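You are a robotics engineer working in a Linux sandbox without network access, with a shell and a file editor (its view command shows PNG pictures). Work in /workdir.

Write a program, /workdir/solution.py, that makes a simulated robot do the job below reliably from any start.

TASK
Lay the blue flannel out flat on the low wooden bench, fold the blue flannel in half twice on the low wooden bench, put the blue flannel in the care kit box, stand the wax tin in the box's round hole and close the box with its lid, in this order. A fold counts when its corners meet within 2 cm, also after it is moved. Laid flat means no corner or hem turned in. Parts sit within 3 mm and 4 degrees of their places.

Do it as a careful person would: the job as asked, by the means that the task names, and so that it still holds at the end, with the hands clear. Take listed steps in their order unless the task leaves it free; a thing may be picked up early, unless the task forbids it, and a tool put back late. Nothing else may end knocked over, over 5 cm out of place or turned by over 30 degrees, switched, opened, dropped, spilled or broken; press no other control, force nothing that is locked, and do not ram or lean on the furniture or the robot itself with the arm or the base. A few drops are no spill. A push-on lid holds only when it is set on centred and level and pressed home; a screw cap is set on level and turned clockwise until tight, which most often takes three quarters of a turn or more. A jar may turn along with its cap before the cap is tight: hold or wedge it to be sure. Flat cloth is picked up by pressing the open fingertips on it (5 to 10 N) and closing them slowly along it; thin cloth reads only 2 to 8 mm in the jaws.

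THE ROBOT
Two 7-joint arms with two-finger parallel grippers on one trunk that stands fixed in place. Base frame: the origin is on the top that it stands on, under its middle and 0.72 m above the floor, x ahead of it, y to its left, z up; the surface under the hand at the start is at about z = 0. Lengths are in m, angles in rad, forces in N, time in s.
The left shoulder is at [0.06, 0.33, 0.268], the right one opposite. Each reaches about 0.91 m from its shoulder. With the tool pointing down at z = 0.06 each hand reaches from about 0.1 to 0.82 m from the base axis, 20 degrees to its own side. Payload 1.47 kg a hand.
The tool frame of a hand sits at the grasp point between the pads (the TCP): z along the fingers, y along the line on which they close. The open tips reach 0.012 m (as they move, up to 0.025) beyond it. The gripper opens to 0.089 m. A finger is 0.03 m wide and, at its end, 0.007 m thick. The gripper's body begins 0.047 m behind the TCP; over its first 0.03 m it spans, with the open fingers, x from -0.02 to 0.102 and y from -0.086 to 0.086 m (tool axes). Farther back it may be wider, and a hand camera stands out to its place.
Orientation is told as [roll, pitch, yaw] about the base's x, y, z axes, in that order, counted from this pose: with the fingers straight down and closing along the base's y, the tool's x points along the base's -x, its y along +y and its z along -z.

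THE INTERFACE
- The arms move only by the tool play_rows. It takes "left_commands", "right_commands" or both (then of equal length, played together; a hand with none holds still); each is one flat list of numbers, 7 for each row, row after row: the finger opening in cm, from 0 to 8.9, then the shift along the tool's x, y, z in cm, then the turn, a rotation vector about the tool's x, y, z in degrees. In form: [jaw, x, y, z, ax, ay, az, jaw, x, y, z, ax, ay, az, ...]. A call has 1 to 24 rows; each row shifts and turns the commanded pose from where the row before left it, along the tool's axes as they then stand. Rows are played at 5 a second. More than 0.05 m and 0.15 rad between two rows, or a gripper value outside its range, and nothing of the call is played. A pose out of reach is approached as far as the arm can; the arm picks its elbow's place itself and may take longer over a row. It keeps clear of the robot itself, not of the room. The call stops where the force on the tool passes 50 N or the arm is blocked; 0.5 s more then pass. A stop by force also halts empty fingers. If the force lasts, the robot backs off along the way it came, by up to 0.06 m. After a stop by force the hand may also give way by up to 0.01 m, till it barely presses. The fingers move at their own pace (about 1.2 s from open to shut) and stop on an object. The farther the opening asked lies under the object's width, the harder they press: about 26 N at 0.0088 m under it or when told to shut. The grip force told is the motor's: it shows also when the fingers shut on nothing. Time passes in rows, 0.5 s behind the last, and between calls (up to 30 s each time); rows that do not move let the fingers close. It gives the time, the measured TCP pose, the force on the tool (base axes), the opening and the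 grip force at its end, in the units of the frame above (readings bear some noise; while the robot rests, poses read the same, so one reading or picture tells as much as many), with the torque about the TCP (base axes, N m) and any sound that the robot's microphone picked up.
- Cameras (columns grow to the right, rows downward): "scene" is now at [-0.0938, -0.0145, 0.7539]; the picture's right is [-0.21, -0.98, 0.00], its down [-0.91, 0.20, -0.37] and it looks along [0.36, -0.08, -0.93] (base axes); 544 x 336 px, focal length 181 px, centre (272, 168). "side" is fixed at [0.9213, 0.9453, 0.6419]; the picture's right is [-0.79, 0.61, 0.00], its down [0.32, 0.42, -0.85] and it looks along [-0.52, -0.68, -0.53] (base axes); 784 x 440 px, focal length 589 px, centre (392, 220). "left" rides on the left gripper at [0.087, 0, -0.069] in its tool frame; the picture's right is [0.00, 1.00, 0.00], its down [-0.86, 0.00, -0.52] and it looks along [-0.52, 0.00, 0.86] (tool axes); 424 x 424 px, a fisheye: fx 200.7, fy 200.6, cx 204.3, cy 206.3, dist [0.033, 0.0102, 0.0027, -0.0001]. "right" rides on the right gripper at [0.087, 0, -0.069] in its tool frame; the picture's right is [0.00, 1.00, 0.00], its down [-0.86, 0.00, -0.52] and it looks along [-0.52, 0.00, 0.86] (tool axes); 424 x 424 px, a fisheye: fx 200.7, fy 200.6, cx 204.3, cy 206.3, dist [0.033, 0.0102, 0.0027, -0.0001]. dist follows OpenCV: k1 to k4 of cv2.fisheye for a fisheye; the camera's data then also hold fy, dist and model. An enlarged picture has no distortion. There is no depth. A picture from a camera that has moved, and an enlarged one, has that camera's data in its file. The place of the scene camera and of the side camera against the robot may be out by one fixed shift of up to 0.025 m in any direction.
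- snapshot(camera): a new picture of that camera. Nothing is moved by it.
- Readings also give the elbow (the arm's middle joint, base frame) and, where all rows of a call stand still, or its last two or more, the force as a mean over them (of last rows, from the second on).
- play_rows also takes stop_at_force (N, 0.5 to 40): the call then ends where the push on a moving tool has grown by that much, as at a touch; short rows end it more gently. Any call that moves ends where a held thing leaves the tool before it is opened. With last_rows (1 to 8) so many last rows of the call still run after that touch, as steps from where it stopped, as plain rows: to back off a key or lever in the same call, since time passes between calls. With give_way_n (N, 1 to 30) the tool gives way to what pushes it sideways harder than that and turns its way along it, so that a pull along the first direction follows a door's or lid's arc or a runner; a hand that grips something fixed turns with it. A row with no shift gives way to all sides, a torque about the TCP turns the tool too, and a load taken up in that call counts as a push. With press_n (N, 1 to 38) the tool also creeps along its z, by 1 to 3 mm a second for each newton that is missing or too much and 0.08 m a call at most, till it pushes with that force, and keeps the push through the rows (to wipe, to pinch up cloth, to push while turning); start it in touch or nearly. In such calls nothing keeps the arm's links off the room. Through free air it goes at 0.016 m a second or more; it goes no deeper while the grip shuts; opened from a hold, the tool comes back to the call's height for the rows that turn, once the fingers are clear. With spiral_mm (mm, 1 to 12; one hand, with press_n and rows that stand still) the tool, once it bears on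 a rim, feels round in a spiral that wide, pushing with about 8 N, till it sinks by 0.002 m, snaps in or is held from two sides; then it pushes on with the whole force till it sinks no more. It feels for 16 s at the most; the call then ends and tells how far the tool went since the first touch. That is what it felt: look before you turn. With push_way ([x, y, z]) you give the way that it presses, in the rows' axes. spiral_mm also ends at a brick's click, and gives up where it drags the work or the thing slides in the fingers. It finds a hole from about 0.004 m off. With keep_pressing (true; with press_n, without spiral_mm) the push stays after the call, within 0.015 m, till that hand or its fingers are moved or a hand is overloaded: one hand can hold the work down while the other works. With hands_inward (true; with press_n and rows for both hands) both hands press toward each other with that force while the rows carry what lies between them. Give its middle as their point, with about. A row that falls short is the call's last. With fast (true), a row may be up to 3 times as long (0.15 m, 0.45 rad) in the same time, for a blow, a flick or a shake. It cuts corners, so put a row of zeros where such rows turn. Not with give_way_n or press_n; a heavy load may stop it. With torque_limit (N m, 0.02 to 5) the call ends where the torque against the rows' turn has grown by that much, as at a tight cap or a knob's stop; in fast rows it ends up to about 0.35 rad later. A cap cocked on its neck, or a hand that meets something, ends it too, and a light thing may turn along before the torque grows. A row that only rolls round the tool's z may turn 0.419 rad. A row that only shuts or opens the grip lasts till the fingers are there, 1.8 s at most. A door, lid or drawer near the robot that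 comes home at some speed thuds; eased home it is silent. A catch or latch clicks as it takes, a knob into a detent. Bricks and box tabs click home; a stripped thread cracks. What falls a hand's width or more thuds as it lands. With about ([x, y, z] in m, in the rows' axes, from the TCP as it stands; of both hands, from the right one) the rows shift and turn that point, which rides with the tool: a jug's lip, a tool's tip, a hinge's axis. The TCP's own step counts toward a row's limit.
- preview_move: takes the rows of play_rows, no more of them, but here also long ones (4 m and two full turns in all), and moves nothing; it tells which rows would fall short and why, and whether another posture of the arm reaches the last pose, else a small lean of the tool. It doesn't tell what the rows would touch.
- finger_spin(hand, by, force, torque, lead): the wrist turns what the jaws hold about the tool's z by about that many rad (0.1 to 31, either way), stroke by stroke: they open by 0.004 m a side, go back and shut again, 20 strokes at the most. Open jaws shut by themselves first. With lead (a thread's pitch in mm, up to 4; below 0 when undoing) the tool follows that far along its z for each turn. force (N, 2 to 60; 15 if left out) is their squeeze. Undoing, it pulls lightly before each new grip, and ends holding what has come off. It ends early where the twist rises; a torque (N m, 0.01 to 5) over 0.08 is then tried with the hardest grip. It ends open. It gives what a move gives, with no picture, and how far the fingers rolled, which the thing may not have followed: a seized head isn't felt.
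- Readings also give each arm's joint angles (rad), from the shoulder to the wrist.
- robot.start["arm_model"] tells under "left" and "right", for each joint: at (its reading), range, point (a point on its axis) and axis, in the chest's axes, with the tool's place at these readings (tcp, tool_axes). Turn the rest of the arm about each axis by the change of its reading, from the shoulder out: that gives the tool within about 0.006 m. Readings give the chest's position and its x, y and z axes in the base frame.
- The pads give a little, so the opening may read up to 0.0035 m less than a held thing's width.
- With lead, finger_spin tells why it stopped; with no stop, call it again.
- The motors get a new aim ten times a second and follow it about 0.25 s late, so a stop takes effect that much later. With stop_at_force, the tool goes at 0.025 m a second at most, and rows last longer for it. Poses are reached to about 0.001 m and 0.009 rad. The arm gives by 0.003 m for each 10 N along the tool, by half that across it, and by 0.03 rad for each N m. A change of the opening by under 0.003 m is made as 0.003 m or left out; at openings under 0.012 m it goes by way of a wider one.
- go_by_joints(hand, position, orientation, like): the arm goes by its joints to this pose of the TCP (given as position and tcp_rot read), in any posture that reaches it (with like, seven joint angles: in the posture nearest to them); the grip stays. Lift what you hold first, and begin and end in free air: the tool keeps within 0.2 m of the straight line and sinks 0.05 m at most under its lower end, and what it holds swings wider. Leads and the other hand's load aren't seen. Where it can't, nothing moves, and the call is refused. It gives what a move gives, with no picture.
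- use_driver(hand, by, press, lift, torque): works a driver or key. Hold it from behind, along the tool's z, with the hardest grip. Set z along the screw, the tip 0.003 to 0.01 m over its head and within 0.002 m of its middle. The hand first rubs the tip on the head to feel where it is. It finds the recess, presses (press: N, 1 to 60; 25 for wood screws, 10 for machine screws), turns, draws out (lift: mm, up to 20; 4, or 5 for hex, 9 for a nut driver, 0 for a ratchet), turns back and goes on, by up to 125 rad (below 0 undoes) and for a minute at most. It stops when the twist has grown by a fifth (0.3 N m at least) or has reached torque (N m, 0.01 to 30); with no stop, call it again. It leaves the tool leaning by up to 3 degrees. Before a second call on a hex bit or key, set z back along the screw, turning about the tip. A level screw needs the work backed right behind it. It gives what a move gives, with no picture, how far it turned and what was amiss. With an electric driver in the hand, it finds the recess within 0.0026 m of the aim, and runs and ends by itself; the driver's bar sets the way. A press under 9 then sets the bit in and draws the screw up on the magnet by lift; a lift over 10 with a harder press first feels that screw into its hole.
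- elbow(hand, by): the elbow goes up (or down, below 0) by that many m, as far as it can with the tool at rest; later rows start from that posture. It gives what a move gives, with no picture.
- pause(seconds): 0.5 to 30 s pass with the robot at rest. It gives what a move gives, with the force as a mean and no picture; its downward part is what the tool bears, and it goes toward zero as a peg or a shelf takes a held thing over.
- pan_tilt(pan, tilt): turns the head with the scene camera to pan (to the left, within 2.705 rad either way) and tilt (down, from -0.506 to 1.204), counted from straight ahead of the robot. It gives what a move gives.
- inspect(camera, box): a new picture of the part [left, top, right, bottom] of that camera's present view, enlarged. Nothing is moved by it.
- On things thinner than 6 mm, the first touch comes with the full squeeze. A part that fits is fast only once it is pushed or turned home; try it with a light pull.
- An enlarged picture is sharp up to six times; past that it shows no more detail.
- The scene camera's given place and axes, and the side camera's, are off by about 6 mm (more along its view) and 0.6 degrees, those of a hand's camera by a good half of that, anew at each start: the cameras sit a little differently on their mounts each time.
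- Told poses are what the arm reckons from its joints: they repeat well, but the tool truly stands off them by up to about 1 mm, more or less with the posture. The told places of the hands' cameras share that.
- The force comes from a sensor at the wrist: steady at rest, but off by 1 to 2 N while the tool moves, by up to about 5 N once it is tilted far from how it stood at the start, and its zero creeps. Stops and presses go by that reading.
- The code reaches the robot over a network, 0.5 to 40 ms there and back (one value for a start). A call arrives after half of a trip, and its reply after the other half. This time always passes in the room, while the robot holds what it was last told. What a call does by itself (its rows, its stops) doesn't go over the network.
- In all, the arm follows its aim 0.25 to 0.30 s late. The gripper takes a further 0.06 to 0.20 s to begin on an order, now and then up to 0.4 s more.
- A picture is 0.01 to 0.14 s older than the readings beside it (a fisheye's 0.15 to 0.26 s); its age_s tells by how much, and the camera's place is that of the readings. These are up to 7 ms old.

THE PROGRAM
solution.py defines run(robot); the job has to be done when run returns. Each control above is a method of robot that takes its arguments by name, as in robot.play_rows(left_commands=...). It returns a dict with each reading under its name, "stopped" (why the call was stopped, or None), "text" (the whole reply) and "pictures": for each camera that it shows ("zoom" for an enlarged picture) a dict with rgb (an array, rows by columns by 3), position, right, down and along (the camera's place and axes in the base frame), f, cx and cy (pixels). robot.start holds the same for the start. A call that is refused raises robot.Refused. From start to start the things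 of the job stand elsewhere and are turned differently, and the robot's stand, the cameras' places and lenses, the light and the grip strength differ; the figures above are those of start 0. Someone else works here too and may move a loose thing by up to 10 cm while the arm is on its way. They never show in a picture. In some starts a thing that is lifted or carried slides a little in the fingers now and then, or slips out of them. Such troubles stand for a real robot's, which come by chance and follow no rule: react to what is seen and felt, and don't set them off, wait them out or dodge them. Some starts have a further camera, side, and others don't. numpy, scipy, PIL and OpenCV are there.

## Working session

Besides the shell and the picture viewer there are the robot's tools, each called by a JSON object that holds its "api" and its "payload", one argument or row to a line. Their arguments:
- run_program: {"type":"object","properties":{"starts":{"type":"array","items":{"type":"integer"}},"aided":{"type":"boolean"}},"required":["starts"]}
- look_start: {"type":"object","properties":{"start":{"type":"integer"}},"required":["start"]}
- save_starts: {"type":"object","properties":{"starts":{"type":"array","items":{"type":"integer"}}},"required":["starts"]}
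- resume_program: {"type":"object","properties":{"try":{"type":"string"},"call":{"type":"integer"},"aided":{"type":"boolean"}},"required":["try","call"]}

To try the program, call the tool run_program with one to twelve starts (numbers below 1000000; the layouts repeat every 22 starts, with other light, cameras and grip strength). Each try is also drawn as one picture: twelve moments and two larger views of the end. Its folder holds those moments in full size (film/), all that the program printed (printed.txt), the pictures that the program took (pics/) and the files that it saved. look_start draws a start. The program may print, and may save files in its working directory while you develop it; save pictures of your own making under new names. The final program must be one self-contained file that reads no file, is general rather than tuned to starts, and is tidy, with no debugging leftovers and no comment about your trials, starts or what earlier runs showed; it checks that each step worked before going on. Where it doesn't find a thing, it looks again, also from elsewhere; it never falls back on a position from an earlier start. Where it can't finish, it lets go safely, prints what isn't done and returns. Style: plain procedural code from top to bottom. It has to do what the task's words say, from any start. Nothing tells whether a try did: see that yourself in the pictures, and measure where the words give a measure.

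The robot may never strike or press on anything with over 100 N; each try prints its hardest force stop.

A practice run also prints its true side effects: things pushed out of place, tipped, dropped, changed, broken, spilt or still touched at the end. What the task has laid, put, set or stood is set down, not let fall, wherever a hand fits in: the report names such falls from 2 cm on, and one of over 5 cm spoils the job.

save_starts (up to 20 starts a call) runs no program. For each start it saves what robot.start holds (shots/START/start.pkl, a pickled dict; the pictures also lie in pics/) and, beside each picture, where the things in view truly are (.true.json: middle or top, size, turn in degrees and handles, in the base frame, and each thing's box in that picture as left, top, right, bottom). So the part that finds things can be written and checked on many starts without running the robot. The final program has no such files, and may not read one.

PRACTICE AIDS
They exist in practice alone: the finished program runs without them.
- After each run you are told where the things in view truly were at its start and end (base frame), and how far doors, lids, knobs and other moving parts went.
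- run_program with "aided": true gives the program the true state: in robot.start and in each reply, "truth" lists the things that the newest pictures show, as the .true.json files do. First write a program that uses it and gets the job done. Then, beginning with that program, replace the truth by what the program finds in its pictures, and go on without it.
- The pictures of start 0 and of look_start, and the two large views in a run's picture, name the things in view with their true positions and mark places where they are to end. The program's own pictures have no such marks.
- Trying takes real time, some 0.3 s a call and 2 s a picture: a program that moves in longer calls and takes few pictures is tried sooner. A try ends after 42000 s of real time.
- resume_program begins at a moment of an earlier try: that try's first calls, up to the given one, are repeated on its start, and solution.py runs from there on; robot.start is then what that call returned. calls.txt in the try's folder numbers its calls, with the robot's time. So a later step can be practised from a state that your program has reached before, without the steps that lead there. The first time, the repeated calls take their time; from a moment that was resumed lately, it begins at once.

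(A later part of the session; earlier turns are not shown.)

```bash
cd /workdir; cat src/clothvis.py src/find.py
```

```text
# ---------------------------------------------------------------- seeing the flannel

def tints(image):
    """Logarithms of green to red and of blue to green: colour, whatever the brightness."""
    image = cv2.GaussianBlur(image, (0, 0), 0.8) + 3
    return np.log(image[..., 1] / image[..., 0]), np.log(image[..., 2] / image[..., 1])


def cloth_mask(image, valid, least_blue):
    """The flannel in a top view: the bluish patch that holds the most plain blue."""
    green, blue = tints(image)
    core = valid & (blue > 0.03) & (green + blue > 0.15) & (image[..., 2] > 25)
    loose = (valid & (blue > least_blue) & (green + blue > -0.12)).astype(np.uint8)
    count, labels = cv2.connectedComponents(cv2.morphologyEx(loose, cv2.MORPH_OPEN, np.ones((2, 2))) & loose, connectivity=4)
    votes = np.bincount(labels[core], minlength=count)
    votes[0] = 0
    if votes.max() < 300:
        return np.zeros_like(loose)
    mask = cv2.dilate((labels == votes.argmax()).astype(np.uint8), np.ones((3, 3))) & loose
    outlines = cv2.findContours(mask, cv2.RETR_EXTERNAL, cv2.CHAIN_APPROX_NONE)[0]
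    return cv2.drawContours(np.zeros_like(mask), [max(outlines, key=cv2.contourArea)], -1, 1, cv2.FILLED)


def outline_of(mask, points):
    """The outline of a mask in the base frame, counter-clockwise, a point every millimetre."""
    cells = max(cv2.findContours(mask, cv2.RETR_EXTERNAL, cv2.CHAIN_APPROX_NONE)[0], key=len)[:, 0]
    line = gaussian_filter1d(points[cells[:, 1], cells[:, 0], :2], 1.0, axis=0, mode="wrap")
    if cross(line, np.roll(line, -1, 0)).sum() < 0:
        line = line[::-1]
    line = np.vstack([line, line[:1]])
    run = np.r_[0, np.cumsum(np.linalg.norm(np.diff(line, axis=0), axis=1))]
    at = np.arange(0, run[-1], 0.001)
    return np.stack([np.interp(at, run, line[:, 0]), np.interp(at, run, line[:, 1])], 1)


def cross(a, b):
    return a[..., 0] * b[..., 1] - a[..., 1] * b[..., 0]


def unit(v):
    return np.asarray(v, float) / (np.linalg.norm(v) + 1e-12)


def fit_line(points):
    """Middle, direction (from the first point to the last) and scatter of a run of points."""
    middle = points.mean(0)
    _, spread, axes = np.linalg.svd(points - middle, full_matrices=False)
    return middle, axes[0] * np.sign(axes[0] @ (points[-1] - points[0])), spread[1] / np.sqrt(len(points))


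def meet(p, d, q, e):
    return p + d * cross(q - p, e) / (cross(d, e) + 1e-12)


def cloth_view(pic, centre, half=0.3, z=0.002):
    """What one picture shows of the flannel, or None."""
    image, valid, points = top_view(pic, centre, half, z)
    least_blue = -0.13
    if "box" in AT:
        least_blue = np.where(point_gaps(points[..., :2], footprint("box")) < 0.004, 0.06, least_blue)
    mask = cloth_mask(image, valid, least_blue)
    if mask.sum() < 3000:
        return None
    outline = outline_of(mask, points)
    cells = np.round((outline - points[0, 0, :2]) / 0.001).astype(int).clip(0, len(mask) - 1)
    rim = cv2.erode(valid.astype(np.uint8), np.ones((7, 7)), borderValue=0)[cells[:, 0], cells[:, 1]] == 0
    return {"pic": pic, "eye": frame(pic)[0], "mask": mask, "points": points, "outline": outline, "rim": rim,
            "whole": not rim.any(), "area": mask.sum() * 1e-6, "centre": points[mask > 0][:, :2].mean(0)}


def straight_run(line, k, way):
    """The outline as it leaves its point k one way: a place on it, its direction, and for how many millimetres it is straight."""
    middle, direction, _ = fit_line(line[(k + way * np.arange(3, 17)) % len(line)])
    for length in range(20, 64, 4):
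        longer = fit_line(line[(k + way * np.arange(3, length + 1)) % len(line)])
        if longer[2] > 0.0006 + 4e-6 * length:
            return middle, direction, length - 4
        if length <= 32:
            middle, direction, _ = longer
    return middle, direction, 60


def tips_of(view):
    """The pointed places of the outline, each with the two hems that leave it, counter-clockwise first."""
    line = view["outline"]
    back, ahead = line - np.roll(line, 9, 0), np.roll(line, -9, 0) - line
    turn = np.arctan2(cross(back, ahead), (back * ahead).sum(1))
    tips = []
    for k in np.flatnonzero((turn > 0.65) & (turn == maximum_filter1d(turn, 17, mode="wrap")) & ~view["rim"]):
        (p, d, run_d), (q, e, run_e) = straight_run(line, k, 1), straight_run(line, k, -1)
        point, angle = meet(p, d, q, e), np.degrees(np.arccos(np.clip(d @ e, -1, 1)))
        blunt = np.linalg.norm(point - line[k])
        doubt = max(angle - 95, 0) / 25 + 600 * min(blunt, 0.01) - min(run_d, run_e) / 60
        tips.append({"point": point if blunt < 0.008 else line[k], "hems": np.array([d, e]), "runs": (run_d, run_e), "doubt": doubt, "eye": view["eye"]})
    return tips


def crossing(eyes, points):
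    """Where the rays from these eyes through these points of the bench meet, and by how much they miss each other."""
    ways = np.c_[points, np.full(len(points), 0.002)] - eyes
    ways /= np.linalg.norm(ways, axis=1)[:, None]
    across = np.eye(3) - ways[:, :, None] * ways[:, None]
    point = np.linalg.solve(across.sum(0) + np.diag([0, 0, 1e-4]), np.einsum("kij,kj->i", across, eyes))
    return point, np.linalg.norm(np.einsum("kij,kj->ki", across, point - eyes), axis=1).max()


def likely_corners(views):
    """The tips that several views show, the least doubtful first: a true corner lies on the bench, square and with straight
    hems, and the end of a fold doesn't."""
    groups = []
    for tip in sorted((tip for view in views for tip in tips_of(view)), key=lambda tip: tip["doubt"]):
        for group in groups:
            if (np.linalg.norm(group[0]["point"] - tip["point"]) < 0.014 and unit(group[0]["hems"].sum(0)) @ unit(tip["hems"].sum(0)) > 0.7
                    and not any(np.allclose(known["eye"], tip["eye"]) for known in group)):
                group.append(tip)
                break
        else:
            groups.append([tip])
    corners = []
    for group in (group for group in groups if len(group) > 1):
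        every = {key: np.array([tip[key] for tip in group]) for key in group[0]}
        point, miss = crossing(every["eye"], every["point"])
        doubt = np.median(every["doubt"]) + 250 * np.clip(point[2], 0.002, 0.014) + 500 * miss + len(views) - len(group) - 1
        corners.append({"point": point[:2], "hems": np.array([unit(hem) for hem in np.median(every["hems"], 0)]),
                        "runs": np.median(every["runs"], 0), "doubt": doubt})
    return sorted(corners, key=lambda corner: corner["doubt"])


def neighbours(corners, outline):
    """Pairs of corners that one hem may join, the likeliest first; each corner's side tells which of its hems that is."""
    line = gaussian_filter1d(outline, 4.0, axis=0, mode="wrap")
    at = [np.linalg.norm(line - corner["point"], axis=1).argmin() for corner in corners]
    pairs = []
    for (a, start), (b, end) in permutations(zip(corners, at), 2):
        count, chord = (end - start) % len(line), b["point"] - a["point"]
        path = np.vstack([a["point"], np.roll(line, -start, 0)[:count + 1], b["point"]])
        length, apart = np.linalg.norm(np.diff(path, axis=0), axis=1).sum(), np.linalg.norm(chord)
        straight = ramp(apart, 0.22, 0.27) * ramp(np.abs(cross(unit(chord), path - a["point"])).max(), 0.035, 0.015)
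        passed = sum(max(3.5 - corner["doubt"], 0) for corner, k in zip(corners, at) if 15 < (k - start) % len(line) < count - 15)
        misfit = max(length - 0.305, 0) * 60 + max(0.22 - length, 0) * 30 + max(apart - 0.3, 0) * 200
        pairs.append((a["doubt"] + b["doubt"] + misfit + passed - 3 * straight, dict(a, side=0), dict(b, side=1)))
    return sorted(pairs, key=lambda pair: pair[0])


def frame_of(view):
    """The corners of the smallest rectangle round the outline, counter-clockwise."""
    rough = cv2.boxPoints(cv2.minAreaRect((view["outline"] * 1000).astype(np.float32))).astype(float) / 1000
    return rough if cross(rough[1] - rough[0], rough[2] - rough[1]) > 0 else rough[::-1]


def corners_of(view):
    """The four tips of a flannel that lies squarely, counter-clockwise."""
    line, rough, corners = view["outline"], frame_of(view), []
    for k in range(4):
        way = unit(unit(rough[k] - rough[k - 1]) + unit(rough[k] - rough[k - 3]))
        far = line @ way
        tip = line[far > far.max() - 0.002].mean(0)
        corners.append(tip + way * (far.max() + 0.0013 - tip @ way))
    return np.array(corners)


def bluntness(view):
    """How far the outline stays, at its worst corner, from where the two edges next to that corner would meet."""
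    line, rough, gaps = view["outline"], frame_of(view), []
    for k in range(4):
        ways = [unit(rough[k - 3] - rough[k]), unit(rough[k - 1] - rough[k])]
        edges = []
        for way, inward in (ways, ways[::-1]):
            along, inside = (line - rough[k]) @ way, (line - rough[k]) @ inward
            near = (along > 0.018) & (along < 0.07) & (inside < np.minimum(0.8 * along, 0.035))
            edges += fit_line(line[near])[:2] if near.sum() > 15 else (rough[k], way)
        gaps.append(np.linalg.norm(line - meet(*edges), axis=1).min())
    return max(gaps)


def side_lengths(corners):
    return np.linalg.norm(np.roll(corners, -1, 0) - corners, axis=1)


def squarely(view):
    """Whether the outline has four corners and not much besides."""
    return bluntness(view) < 0.012 and inside(corners_of(view), view["outline"]) > -0.032


def folds_shown(view):
    """How many neat folds the outline tells of: 0 where the flannel lies flat, None where it is neither flat nor neatly folded."""
    sides, share, gap = np.sort(side_lengths(corners_of(view))), view["area"] / SIDE**2, bluntness(view)
    short, long = np.sort(side_lengths(frame_of(view))[:2])
    log("shape", "share %.3f" % share, sides, "rect %.3f %.3f gap %.4f" % (short, long, gap))
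    if share > 0.965 and sides[0] > 0.2845 and gap < 0.008:
        return 0
    if 0.47 < share and short < 0.157 and 0.29 < sides[2] and long < 0.31 and gap < 0.01:
        return 1
    if 0.235 < share and long < 0.161 and gap < 0.016:
        return 2
    return None

# ---------------------------------------------------------------- looking for things

SWEEPS = ([(0.69, 0.27), (0.47, 0.05), (0.25, -0.17)], [(0.3, 0.45), (0.55, -0.05), (0.22, 0.02)])
MIDDLE = np.array([0.45, 0.05])


def sweep(k):
    """Pictures of the whole bench, from high up."""
    TAG[0] = "sweep"
    return [look_down(xy, 0.42, -2.4, ahead=0.04) for xy in SWEEPS[k % 2]]


def guess(name, pics, centre, half):
    """A thing's place in these pictures, or None. The lid may lie on the bench, on the box or against it."""
    rough, fit, heights = {"box": (rough_box, fit_box, [RIM]), "lid": (rough_lid, fit_lid, [LID_TOP, LID_SEATED, 0.03]),
                           "tin": (rough_tin, fit_rings, [TIN_TOP, TIN_TOP + 0.01])}[name]
    best, most = None, -1.0
    for z in heights:
        place = rough(pics, centre, half, z)
        if place is not None:
            place, share = fit(pics, place)
            best, most = (place, share) if share > most else (best, most)
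        if most > 0.7:
            break
    return best, most


def search(name, pics=None):
    """The rough place of a thing, wherever on the bench it is."""
    for k in range(4):
        pics = pics or sweep(k)
        if name == "flannel":
            views = [view for view in (cloth_view(pic, pic["position"], 0.45) for pic in pics) if view]
            place = max(views, key=lambda view: view["area"] * (1 + view["whole"]))["centre"] if views else None
        else:
            place = guess(name, pics, MIDDLE, 0.55)[0]
        if place is not None:
            return place
        pics = None
    raise Trouble("the %s is nowhere to be seen" % name)


def locate(name, yaw=None):
    """Measures the box, the lid or the tin from above; returns that picture."""
    for k in range(5):
        TAG[0] = name
        pic = look_down(AT[name], 0.22 if name == "tin" else 0.33, yaw, aside=(0, 0, 0.03, -0.03, 0)[k])
        place, share = guess(name, [pic], AT[name], 0.3)
        if place is None or (k == 2 and share < 0.4):
            AT[name] = search(name)
            continue
        if name == "tin":
            check(name, place, share)
            TAG[0] = "tin zoom"
            place, share = fit_rings([enlarged(pic, np.c_[rectangle(place, 0, (0.11, 0.11)), np.full(4, place[3])])], place)
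        moved, AT[name] = np.linalg.norm(place[:2] - AT[name][:2]), place
        check(name, place, share)
        if moved < 0.03 and share > (0.5 if k < 3 else 0.25):
            return pic
    raise Trouble("could not measure the " + name)


def margin_round(outline, margin):
    out = outline - outline.mean(0)
    return np.c_[outline + margin * out / np.linalg.norm(out, axis=1)[:, None], np.zeros(len(out))]


def see_flannel(height):
    """A view of the whole flannel from above, from an enlarged picture if that shows it whole."""
    for _ in range(5):
        TAG[0] = "flannel"
        z = 0.012 if "box" in AT and point_gaps(AT["flannel"], footprint("box")) < 0 else 0.002
        view = cloth_view(look_down(AT["flannel"], height), AT["flannel"], z=z)
        if view is None:
            AT["flannel"] = search("flannel")
            continue
        AT["flannel"] = (view["outline"].min(0) + view["outline"].max(0)) / 2
        if view["whole"]:
            TAG[0] = "zoom"
            close = cloth_view(enlarged(view["pic"], margin_round(view["outline"], 0.02)), AT["flannel"], z=z)
            return close if close and close["whole"] else view
        height = min(height + 0.06, 0.45)
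    raise Trouble("could not see the whole flannel")


def circle(hand, outline, enlarge=True):
    """Plain and enlarged pictures of what lies within an outline, from up to four sides."""
    centre, radius = cv2.minEnclosingCircle(outline.astype(np.float32))
    centre, height = np.array(centre), np.clip(2 * radius + 0.05, 0.28, 0.4)
    turns = angle_of(centre - SHOULDER[hand]) - 1.0 - 0.95 * np.arange(4)
    plain, close = [], []
    for yaw, ahead, aside, higher in zip(turns, (0.07, 0.04, 0.03, 0.08), (0.06, -0.06, 0.06, -0.06), (0.04, 0, 0, 0.04)):
        p = look_pose(hand, centre, height + higher, yaw, ahead, aside)
        if holds(other(hand)) and route_gap([(hand, p)]) < 0.015:
            continue
        TAG[0] = "survey"
        plain.append(look_from(hand, p))
        TAG[0] = "close"
        if enlarge:
            close.append(enlarged(plain[-1], margin_round(outline, 0.02)))
    if not MOUNT[hand].any():
        calibrate(hand, ROBOT["bench pictures"] + plain, centre)
        ROBOT["bench pictures"] += plain
    return plain, close


def corners_around(hand, outline):
    """The likely corners of the flannel within an outline, and the flannel's own outline."""
    plain, close = ([view for view in (cloth_view(pic, outline.mean(0), 0.32) for pic in pics) if view] for pics in circle(hand, outline))
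    if not plain:
        raise Trouble("the flannel is not where it was")
    corners = likely_corners(close)
    note_corners(corners)
    return corners, max(plain, key=lambda view: view["area"] * (1 + view["whole"]))["outline"]


def find_things(pics):
    for name in ("box", "lid", "tin"):
        AT[name] = search(name, pics)
        check(name, AT[name], 1)


def survey():
    """Finds all four things, and how the left camera sits on its hand."""
    pics = sweep(0)
    learn_bench(pics)
    ROBOT["bench pictures"] = list(pics)
    AT["flannel"] = search("flannel", pics)
    for k in range(3):
        circle("left", rectangle(AT["flannel"] + 0.1 * np.sign(k) * heading(2.5 * k), 0, (0.2, 0.2)), enlarge=False)
        if MOUNT["left"].any():
            return find_things(pics)
    raise Trouble("could not find how the camera sits on the hand")
```

```bash
cd /workdir; cat src/motion.py src/plan.py
```

```text
# ---------------------------------------------------------------- moving
# A pose is [x, y, z, yaw, lean x, lean y, opening]: the place of the shut fingertips, the unwrapped turn about the
# vertical, a lean as a level rotation vector, and the finger opening.

STILL = np.array([0.003, 0.003, 0.003, 0.02, 0.02, 0.02])


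def call(name, **arguments):
    try:
        reply = getattr(ROBOT["robot"], name)(**arguments)
    except ROBOT["robot"].Refused as refusal:
        raise Trouble("refused: %s" % refusal)
    ROBOT.update(reply)
    note_call(name)
    return reply


def other(hand):
    return HANDS[hand == "left"]


def heading(angle):
    return np.stack([np.cos(angle), np.sin(angle)], -1)


def angle_of(v):
    return np.arctan2(v[..., 1], v[..., 0])


def wrap(angle, period=2 * np.pi):
    return (angle + period / 2) % period - period / 2


def left_of(v):
    return np.stack([-v[..., 1], v[..., 0]], -1)


def pose(xy, z, yaw, jaw, toward=(0.0, 0.0)):
    """toward: the level direction that the wrist leans to, as long as the lean in rad."""
    xy, toward = np.asarray(xy, float), np.asarray(toward)
    return np.stack(np.broadcast_arrays(xy[..., 0], xy[..., 1], z, yaw, -toward[..., 1], toward[..., 0], jaw), -1)


def toward_of(p):
    return -left_of(p[..., 4:6])


def tool_axes(p):
    return (Rot.from_rotvec([p[4], p[5], 0]) * Rot.from_euler("z", p[3])).as_matrix() @ FINGERS_DOWN


def pose_of(tip, axes, about, jaw):
    """The pose of fingertips with these tool axes, its yaw within half a turn of about."""
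    lean = np.cross([0, 0, 1.0], -axes[:, 2])
    lean = unit(lean) * np.arctan2(np.linalg.norm(lean), -axes[2, 2])
    upright = Rot.from_rotvec(-lean).as_matrix() @ axes @ FINGERS_DOWN
    return np.r_[tip, about + wrap(angle_of(upright[:2, 0]) - about), lean[:2], jaw]


def measured(hand):
    axes = Rot.from_euler("xyz", ROBOT[hand + "_tcp_rot"]).as_matrix() @ FINGERS_DOWN
    tip = np.array(ROBOT[hand + "_position"]) + TIP * axes[:, 2]
    wrist = ROBOT[hand + "_joint angles"][6] * (1 if hand == "left" else -1)
    return pose_of(tip, axes, angle_of(tip[:2] - SHOULDER[hand]) - np.pi + wrist, JAW[hand])


def width(hand):
    return ROBOT[hand + "_grip_width"]


def holds(hand):
    return JAW[hand] == 0 and width(hand) > 0.0008


def must(stopped):
    if stopped:
        raise Trouble(stopped)


def changed(p, xy=None, z=None, yaw=None, jaw=None, toward=None):
    return pose(p[:2] if xy is None else xy, p[2] if z is None else z, p[3] if yaw is None else yaw,
                p[6] if jaw is None else jaw, toward_of(p) if toward is None else toward)


def play(tracks, **options):
    """Plays rows of poses, one list for each hand that moves."""
    rows = {}
    for hand, track in tracks.items():
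        track = [measured(hand)] + list(track)
        axes = [tool_axes(p) for p in track]
        tcp = [p[:3] - TIP * a[:, 2] for p, a in zip(track, axes)]
        rows[hand] = [[np.clip(track[k + 1][6], 0, OPEN) * 100, *(axes[k].T @ (tcp[k + 1] - tcp[k]) * 100),
                       *Rot.from_matrix(axes[k].T @ axes[k + 1]).as_rotvec(degrees=True)] for k in range(len(track) - 1)]
    for first in range(0, len(rows[hand]), 24):
        part = {hand: np.round(r[first:first + 24], 4) for hand, r in rows.items()}
        reply = call("play_rows", **{hand + "_commands": r.ravel().tolist() for hand, r in part.items()}, **options)
        JAW.update({hand: r[-1, 0] / 100 for hand, r in part.items()})
        if reply["stopped"]:
            log("stopped", reply["stopped"])
            return reply["stopped"]
    for hand, track in tracks.items():
        if np.linalg.norm((measured(hand) - track[-1])[:3]) > 0.012 and "press_n" not in options:
            log("fell short", hand, track[-1], reply["text"])
            return "the %s hand fell short" % hand
    return None


def move(paths, step=0.04, turn=0.13, jaw_step=1.0, rest=0, **options):
    """Moves one hand or both through the given poses in straight lines; tells why it was stopped, if it was."""
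    paths = {hand: np.vstack([measured(hand), path]) for hand, path in paths.items()}
    tracks = {hand: [] for hand in paths}
    steps = np.broadcast_to(step, len(next(iter(paths.values()))) - 1)
    for k, length in enumerate(steps):
        count = 1
        for path in paths.values():
            d = path[k + 1] - path[k]
            count = max(count, np.linalg.norm(d[:3]) / length, np.linalg.norm(d[3:6]) / turn, abs(d[6]) / jaw_step)
        count = int(np.ceil(count - 1e-6))
        for hand, path in paths.items():
            tracks[hand] += list(np.linspace(path[k], path[k + 1], count + 1)[1:])
    return play({hand: track + track[-1:] * rest for hand, track in tracks.items()}, **options)


def segment_gap(a, b, c, d):
    """Distance between the segments ab and cd; below zero where they cross."""
    def to_segment(p, s, t):
        along = np.clip(((p - s) * (t - s)).sum(-1) / (((t - s) ** 2).sum(-1) + 1e-12), 0, 1)
        return np.linalg.norm(p - s - along[..., None] * (t - s), axis=-1)
    gap = np.minimum(np.minimum(to_segment(a, c, d), to_segment(b, c, d)), np.minimum(to_segment(c, a, b), to_segment(d, a, b)))
    crossing = (cross(b - a, c - a) * cross(b - a, d - a) < 0) & (cross(d - c, a - c) * cross(d - c, b - c) < 0)
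    return np.where(crossing, -gap, gap)


def reach_room(hand, xy, leaning=0.0):
    """How far inside its working range a hand is at this place: upright, or reaching that much farther by leaning."""
    out = np.linalg.norm(xy - SHOULDER[hand], axis=-1)
    return np.min([0.71 + leaning - out, out - 0.25, np.linalg.norm(xy - SHOULDER[other(hand)], axis=-1) - 0.19, np.linalg.norm(xy, axis=-1) - 0.16], 0)


def pair_room(left, right):
    apart = segment_gap(SHOULDER["left"], left, SHOULDER["right"], right) - 0.10
    return np.minimum(np.minimum(reach_room("left", left), reach_room("right", right)), apart)


def hand_balls(hand, p):
    """Balls that enclose a hand and its forearm: centres and radii."""
    linkage = 0.025 + p[6] / 2
    local = np.array([[0, 0, -0.015, 0.02], [0, linkage, -0.06, 0.02], [0, -linkage, -0.06, 0.02], [0, 0.02, -0.1, 0.04],
                      [0, -0.02, -0.1, 0.04], [0, 0.02, -0.14, 0.04], [0, -0.02, -0.14, 0.04], [0, 0, -0.2, 0.047], [0, 0, -0.26, 0.05],
                      [0.094, 0, -0.11, 0.025], [0.06, 0, -0.135, 0.015], [-0.036, 0, -0.125, 0.023]])
    centres = p[:3] + local[:, :3] @ tool_axes(p).T
    back = np.r_[SHOULDER[hand], 0.55] - centres[8]
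    forearm = centres[8] + np.outer([0.076, 0.15, 0.22, 0.29], unit(back))
    return np.vstack([centres, forearm]), np.r_[local[:, 3], [0.058] * 4]


def hands_gap(left, right):
    (a, ra), (b, rb) = hand_balls("left", left), hand_balls("right", right)
    return (np.linalg.norm(a[:, None] - b[None], axis=-1) - ra[:, None] - rb[None]).min()


def way_gap(left, right):
    """The least gap between the hands along two paths that are followed together."""
    return min(hands_gap(a, b) for k in range(len(left) - 1)
               for a, b in zip(np.linspace(left[k], left[k + 1], 9), np.linspace(right[k], right[k + 1], 9)))


def wrist_turn(hand, p):
    """About how far the last joint is turned from its middle in a pose."""
    out = p[..., :2] - SHOULDER[hand]
    return p[..., 3] - angle_of(out) + np.pi - 1.6 * cross(out, toward_of(p)) / np.linalg.norm(out, axis=-1)


def wrist_room(hand, path):
    """How far the wrist stays from the ends of its turn along a path."""
    return 3.05 - np.abs(wrist_turn(hand, np.asarray(path))).max()


def leaned(hand, p):
    """The pose with the wrist leaned toward the shoulder as far as the reach asks."""
    out = p[:2] - SHOULDER[hand]
    short = np.linalg.norm(out) - (0.056 + np.sqrt(0.649**2 - (p[2] + 0.004) ** 2))
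    lacking = min(short / 0.24, 0.6) + toward_of(p) @ unit(out)
    return p if short <= 0 else changed(p, toward=toward_of(p) - unit(out) * max(lacking, 0))


def within_reach(hand, p):
    wrist = p[:3] - 0.325 * tool_axes(p)[:, 2]
    return np.hypot(np.linalg.norm(wrist[:2] - SHOULDER[hand]) - 0.076, wrist[2] - 0.321) < 0.645


def turned(path, by):
    return np.asarray(path) + [0, 0, 0, by, 0, 0, 0]


def best_turn(hand, path, period=np.pi):
    """The path with the hand turned by whole periods so that the wrist has room and least to turn."""
    now = measured(hand)[3]
    choices = [turned(path, k * period) for k in range(-8, 9)]
    return min(choices, key=lambda c: abs(np.atleast_2d(c)[0, 3] - now) - 30 * min(wrist_room(hand, c) - 0.4, 0))


def best_turns(paths):
    """As best_turn for two hands, which also have to keep clear of each other; None where they can't. A hand that holds
    something stays turned as it is."""
    choices = {hand: [c for c in (turned(paths[hand], k * np.pi) for k in ([0] if holds(hand) else range(-5, 6))) if wrist_room(hand, c) > 0.1]
               for hand in HANDS}
    best, least = None, np.inf
    for left, right in product(choices["left"], choices["right"]):
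        gap = way_gap(left, right)
        cost = -300 * min(gap - 0.025, 0) + sum(abs(c[0, 3] - measured(hand)[3]) - 20 * min(wrist_room(hand, c) - 0.4, 0)
                                                for hand, c in zip(HANDS, (left, right)))
        if gap > 0.004 and cost < least:
            best, least = {"left": left, "right": right}, cost
    return best


def within_turn(hand, xy, yaw):
    toward = angle_of(xy - SHOULDER[hand])
    return np.clip(yaw, toward - 5.6, toward - 0.65)


def parked(hand):
    xy, now = SHOULDER[hand] + 0.33 * heading(-0.6 if hand == "right" else 0.45), measured(hand)
    return pose(xy, 0.2, within_turn(hand, xy, now[3]), now[6])


def arc(hand, start, end):
    """About the poses that a hand passes when its joints turn evenly from one pose to the other."""
    path, out = np.linspace(start, end, 12), np.array([start[:2], end[:2]]) - SHOULDER[hand]
    path[:, :2] = SHOULDER[hand] + np.linspace(*np.linalg.norm(out, axis=1), 12)[:, None] * heading(np.linspace(*angle_of(out), 12))
    return path


def go(hand, p):
    """Brings a hand to a pose by its joints, with the elbow above the line from the shoulder to the hand."""
    if (np.abs(p - measured(hand))[:6] < STILL).all() and abs(ROBOT[hand + "_joint angles"][2]) < 0.2:
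        return
    axes, out, sign = tool_axes(p), angle_of(p[:2] - SHOULDER[hand]), -1 if hand == "left" else 1
    try:
        stopped = call("go_by_joints", hand=hand, position=(p[:3] - TIP * axes[:, 2]).tolist(),
                       orientation=Rot.from_matrix(axes @ FINGERS_DOWN).as_euler("xyz").tolist(),
                       like=[sign * out, 0.1, 0, 2.1, 0, 0.9, sign * (out - p[3] - np.pi)])["stopped"]
    except Trouble as refusal:
        log("refused", hand, p, refusal)
        STAT.append("refused")
        stopped = move({hand: arc(hand, measured(hand), changed(p, jaw=JAW[hand]))[1:]})
    if stopped:
        raise Trouble("the %s hand was stopped on its way: %s" % (hand, stopped))


def route_gap(route):
    """The least gap between the hands when they go to these poses one after the other."""
    at, least = {hand: measured(hand) for hand in HANDS}, np.inf
    for hand, goal in route:
        for at[hand] in arc(hand, at[hand], goal)[1:]:
            least = min(least, hands_gap(at["left"], at["right"]))
    return least


def travel(goals):
    """Brings hands to new poses, well above the bench and clear of each other. An empty hand that has no goal steps aside."""
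    goals = {**{hand: parked(hand) for hand in HANDS if not holds(hand)}, **goals}
    legs, aside = list(goals.items()), [(hand, parked(hand)) for hand in goals]
    routes = [before + after for before in ([], aside[:1], aside[1:], aside, aside[::-1]) for after in (legs, legs[::-1])]
    now = {hand: measured(hand) for hand in HANDS}
    last = hands_gap(*({**now, **goals}[hand] for hand in HANDS))
    route = max(routes, key=lambda route: min(route_gap(route), 0.03, last - 0.002))
    if route_gap(route) < min(0.0, hands_gap(now["left"], now["right"]) - 0.002):
        raise Trouble("the hands would meet")
    for hand, goal in route:
        go(hand, goal)


def picture(camera, box=None):
    reply = call("snapshot", camera=camera) if box is None else call("inspect", camera=camera, box=[int(v) for v in box])
    pic = dict(reply["pictures"][camera if box is None else "zoom"], camera=camera)
    note_picture(pic)
    return pic


def enlarged(pic, points):
    """A new, enlarged picture of the part of a camera's present view that holds these points."""
    uv = project(pic, points)
    size = np.clip(np.ptp(uv, axis=0).max(), 72, 420)
    corner = np.clip((uv.min(0) + uv.max(0) - size) / 2, 0, 423 - size)
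    return picture(pic["camera"], [*corner, *(corner.astype(int) + int(size))])


def look_pose(hand, xy, height, yaw, ahead=None, aside=0.0):
    """The pose that holds the hand's camera at this height with the place that far ahead of it and to its left, or as near
    to that as the robot's own body allows."""
    ahead = 0.13 * height if ahead is None else ahead
    xy = xy + (0.087 - ahead) * heading(yaw) - aside * left_of(heading(yaw))
    for post, least in ((np.zeros(2), 0.17), (SHOULDER[other(hand)], 0.23), (SHOULDER[hand], 0.25)):
        xy = post + unit(xy - post) * max(np.linalg.norm(xy - post), least)
    return leaned(hand, pose(xy, height - 0.094, within_turn(hand, xy, yaw), OPEN))


def look_from(hand, p):
    travel({hand: p})
    play({hand: [changed(measured(hand), jaw=OPEN)]})
    return picture(hand)


def look_down(xy, height, yaw=None, **offsets):
    """A picture from the left hand above a place."""
    xy = np.asarray(xy, float)[:2]
    yaw = within_turn("left", xy, measured("left")[3] if yaw is None else yaw)
    return look_from("left", look_pose("left", xy, height, yaw, **offsets))

# ---------------------------------------------------------------- where to work

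def rectangle(centre, yaw, size):
    """Corners, counter-clockwise."""
    a, b = heading(yaw) * size[0] / 2, left_of(heading(yaw)) * size[1] / 2
    return np.asarray(centre)[..., None, :2] + np.stack([a + b, b - a, -a - b, a - b], -2)


def outside(shape, other):
    """How far the points of other lie beyond the best-parting edge of a convex, counter-clockwise shape."""
    edges = np.roll(shape, -1, -2) - shape
    edges = edges / np.linalg.norm(edges, axis=-1, keepdims=True)
    return cross(other[..., None, :, :] - shape[..., :, None, :], edges[..., :, None, :]).min(-1).max(-1)


def inside(shape, other):
    """How far all points of other lie within a convex, counter-clockwise shape."""
    edges = np.roll(shape, -1, 0) - shape
    return (cross(edges[:, None], other[..., None, :, :] - shape[:, None]) / np.linalg.norm(edges, axis=1)[:, None]).min((-2, -1))


def shapes_gap(a, b):
    return np.maximum(outside(a, b), outside(b, a))


def footprint(name):
    return rectangle(AT[name], AT[name][2], BOX)


def things():
    """The outlines of all that stands on the bench but the flannel."""
    return [footprint("box"), footprint("lid"), rectangle(AT["tin"], 0, (2 * TIN_RADIUS,) * 2), rectangle((0, 0), 0, (0.18, 0.12)),
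            *(rectangle(SHOULDER[hand], 0, (0.13, 0.13)) for hand in HANDS)]


def clearance(shapes):
    """How far convex shapes stay from the things on the bench, and inside the part of it that those things mark out."""
    bench = cv2.convexHull(np.vstack(things()).astype(np.float32))[:, 0].astype(float)
    return np.min([0.02 + inside(bench, shapes)] + [shapes_gap(shapes, thing) for thing in things()], 0)


def finger_room(p):
    """The gap between the fingers of a hand that stands on the bench and the things on it."""
    return min(shapes_gap(rectangle(p, p[3], (0.03, p[6] + 0.02)), thing) for thing in things())


def point_gaps(points, shape):
    """How far each point lies outside a convex, counter-clockwise shape."""
    return outside(shape, points[..., None, :])


def places(yaws):
    """A grid of places in front of the robot, each with all these directions."""
    x, y, yaw = (g.ravel() for g in np.meshgrid(np.arange(0.24, 0.56, 0.01), np.arange(-0.3, 0.31, 0.01), yaws))
    return np.stack([x, y], 1), heading(yaw)


def work_place(trailing):
    """Where to lay the flannel: its middle and the direction from the right hand to the left. trailing is +1 where the
    flannel is to lie to the left of that direction, else -1."""
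    centre, along = places(np.radians(np.arange(0, 181, 7.5)))
    across = along * SIDE / 2
    ahead = left_of(across)
    front, rear = (1.3, 1.0) if trailing > 0 else (1.0, 1.3)
    room = clearance(centre[:, None] + np.stack([across + front * ahead, front * ahead - across, -across - rear * ahead, across - rear * ahead], 1))
    back = trailing * ahead
    arms = np.min([pair_room(centre + 0.9 * across + k * back, centre - 0.9 * across + k * back) for k in (1.5, -0.9)], 0)
    for hand, sign in zip(HANDS, (1, -1)):
        arms = np.minimum(arms, 0.665 - np.linalg.norm(centre + 0.9 * sign * across + 1.5 * back - SHOULDER[hand], axis=1))
    best = (np.minimum(room, arms + 0.015) + 0.1 * np.minimum(arms, 0.05) + 0.1 * np.minimum(room, 0.05)).argmax()
    log("work place", centre[best], along[best], "room", room[best], "arms", arms[best])
    return centre[best], along[best]


def drag_end(hand, anchor, start):
    """Where a hand can drag the flannel to, away from the anchor, so that it trails over free bench within the other hand's reach."""
    way = heading(np.radians(np.arange(0, 360, 5)))
    end, tail, side = anchor + 0.37 * way, anchor + 0.1 * way, 0.07 * left_of(way)
    room = clearance(np.stack([end + side, tail + side, tail - side, end - side], 1))
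    arms = pair_room(end, tail) if hand == "left" else pair_room(tail, end)
    best = (np.minimum(np.minimum(room, arms), 0.03) - 0.05 * np.linalg.norm(end - start, axis=1)).argmax()
    log("drag end", hand, anchor, end[best], room[best], arms[best])
    return end[best]


def spun(vectors, turn):
    vectors = np.asarray(vectors)
    return vectors[..., :1] * heading(turn) + vectors[..., 1:] * left_of(heading(turn))


def arm_room(paths, period):
    """The room for both arms and wrists along paths, given by stop and by choice. The hands may be turned by whole periods."""
    rooms = [pair_room(*(paths[hand][..., :2] + 0.3 * toward_of(paths[hand]) for hand in HANDS)).min(0)]
    for hand, path in paths.items():
        turns = wrist_turn(hand, path)
        rooms.append(0.12 * (2.85 - np.ptp(turns, axis=0) / 2 - np.abs(wrap((turns.max(0) + turns.min(0)) / 2, period))))
    return np.min(rooms, 0)


def side_by_side(ends, across):
    """The grips for the second fold, at the two long edges of the doubled flannel. The hands turn their cameras away from
    each other and lean outward, so that the pads' outer corners bear on the edges."""
    return {hand: pose(ends[hand] - 0.017 * sign * across, 0.012, angle_of(-sign * across), 0.045, 0.25 * sign * across) for hand, sign in zip(HANDS, (1, -1))}


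def second_room(middle, across):
    """The room for the grips of the second fold; across leads from the right hand to the left."""
    grips = side_by_side({"left": middle + SIDE / 4 * across, "right": middle - SIDE / 4 * across}, across)
    return arm_room({hand: grip[None] for hand, grip in grips.items()}, 2 * np.pi)


def before_second(middle, way):
    """How well a first fold that lies here suits the second, which is to face the box."""
    aside = way @ left_of(way_into_box()[1])
    return np.minimum(np.maximum(second_room(middle, way), second_room(middle, -way)), 0.025) + 0.03 * np.abs(aside) - 0.0025 * aside


def way_into_box():
    """The middle of the felt, and the way to it over the box's near wall."""
    forward = heading(AT["box"][2])
    return AT["box"][:2] - 0.035 * left_of(forward), forward * np.sign(forward @ AT["box"][:2])


def before_box(middle, way):
    """How well a second fold that lies here suits being drawn into the box by its crease."""
    felt, forward = way_into_box()
    return 0.15 * np.minimum(((felt - 0.17 * forward - middle) * way).sum(-1), 0.08) + 0.015 * way @ forward


def crease_ahead(grips):
    """How far ahead of the middle of a fold the fingertips lay it down: the gathered ridge lies down beyond them."""
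    return SIDE / 4 + 0.0145 - (grips["left"][6] + grips["right"][6]) / 4


def landing_place(grips, landing, outlook):
    """Where to lay a fold down: its middle, the way from there to its crease, and how far the hands turn meanwhile."""
    pivot, across = (grips["left"][:2] + grips["right"][:2]) / 2, grips["left"][:2] - grips["right"][:2]
    turns = angle_of(across) + np.radians(np.arange(-67.5, 68, 7.5))
    middle, way = places(np.r_[turns - np.pi / 2, turns + np.pi / 2])
    turn, length = wrap(angle_of(left_of(way)) - angle_of(across), np.pi), np.linalg.norm(across) + 0.03
    paths = {hand: np.array([np.broadcast_to(grip, (len(turn), 7))] + [
        pose(middle + (crease_ahead(grips) - behind) * way + spun(grip[:2] - pivot, turn), z, grip[3] + turn, 0, spun(toward_of(grip), turn) + tip * way)
        for behind, z, tip in (landing[0], (-0.03, 0.01, landing[-1][2]))]) for hand, grip in grips.items()}
    rooms = np.array([clearance(rectangle(middle - 0.01 * way, angle_of(way), (0.2, length))),
                      shapes_gap(rectangle(middle + 0.1 * way, angle_of(way), (0.14, length)), footprint("box")),
                      arm_room(paths, 2 * np.pi if length < 0.2 else np.pi)])
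    best = (2 * np.minimum(rooms.min(0), 0.02) + 0.1 * np.minimum(rooms, 0.06).sum(0) + outlook(middle, way, turn) - 0.003 * np.abs(turn)).argmax()
    log("landing", middle[best], "way %.0f turn %.0f" % (np.degrees(angle_of(way[best])), np.degrees(turn[best])), rooms[:, best], outlook(middle[best], way[best], turn[best]).round(3))
    return middle[best], way[best], turn[best]
```

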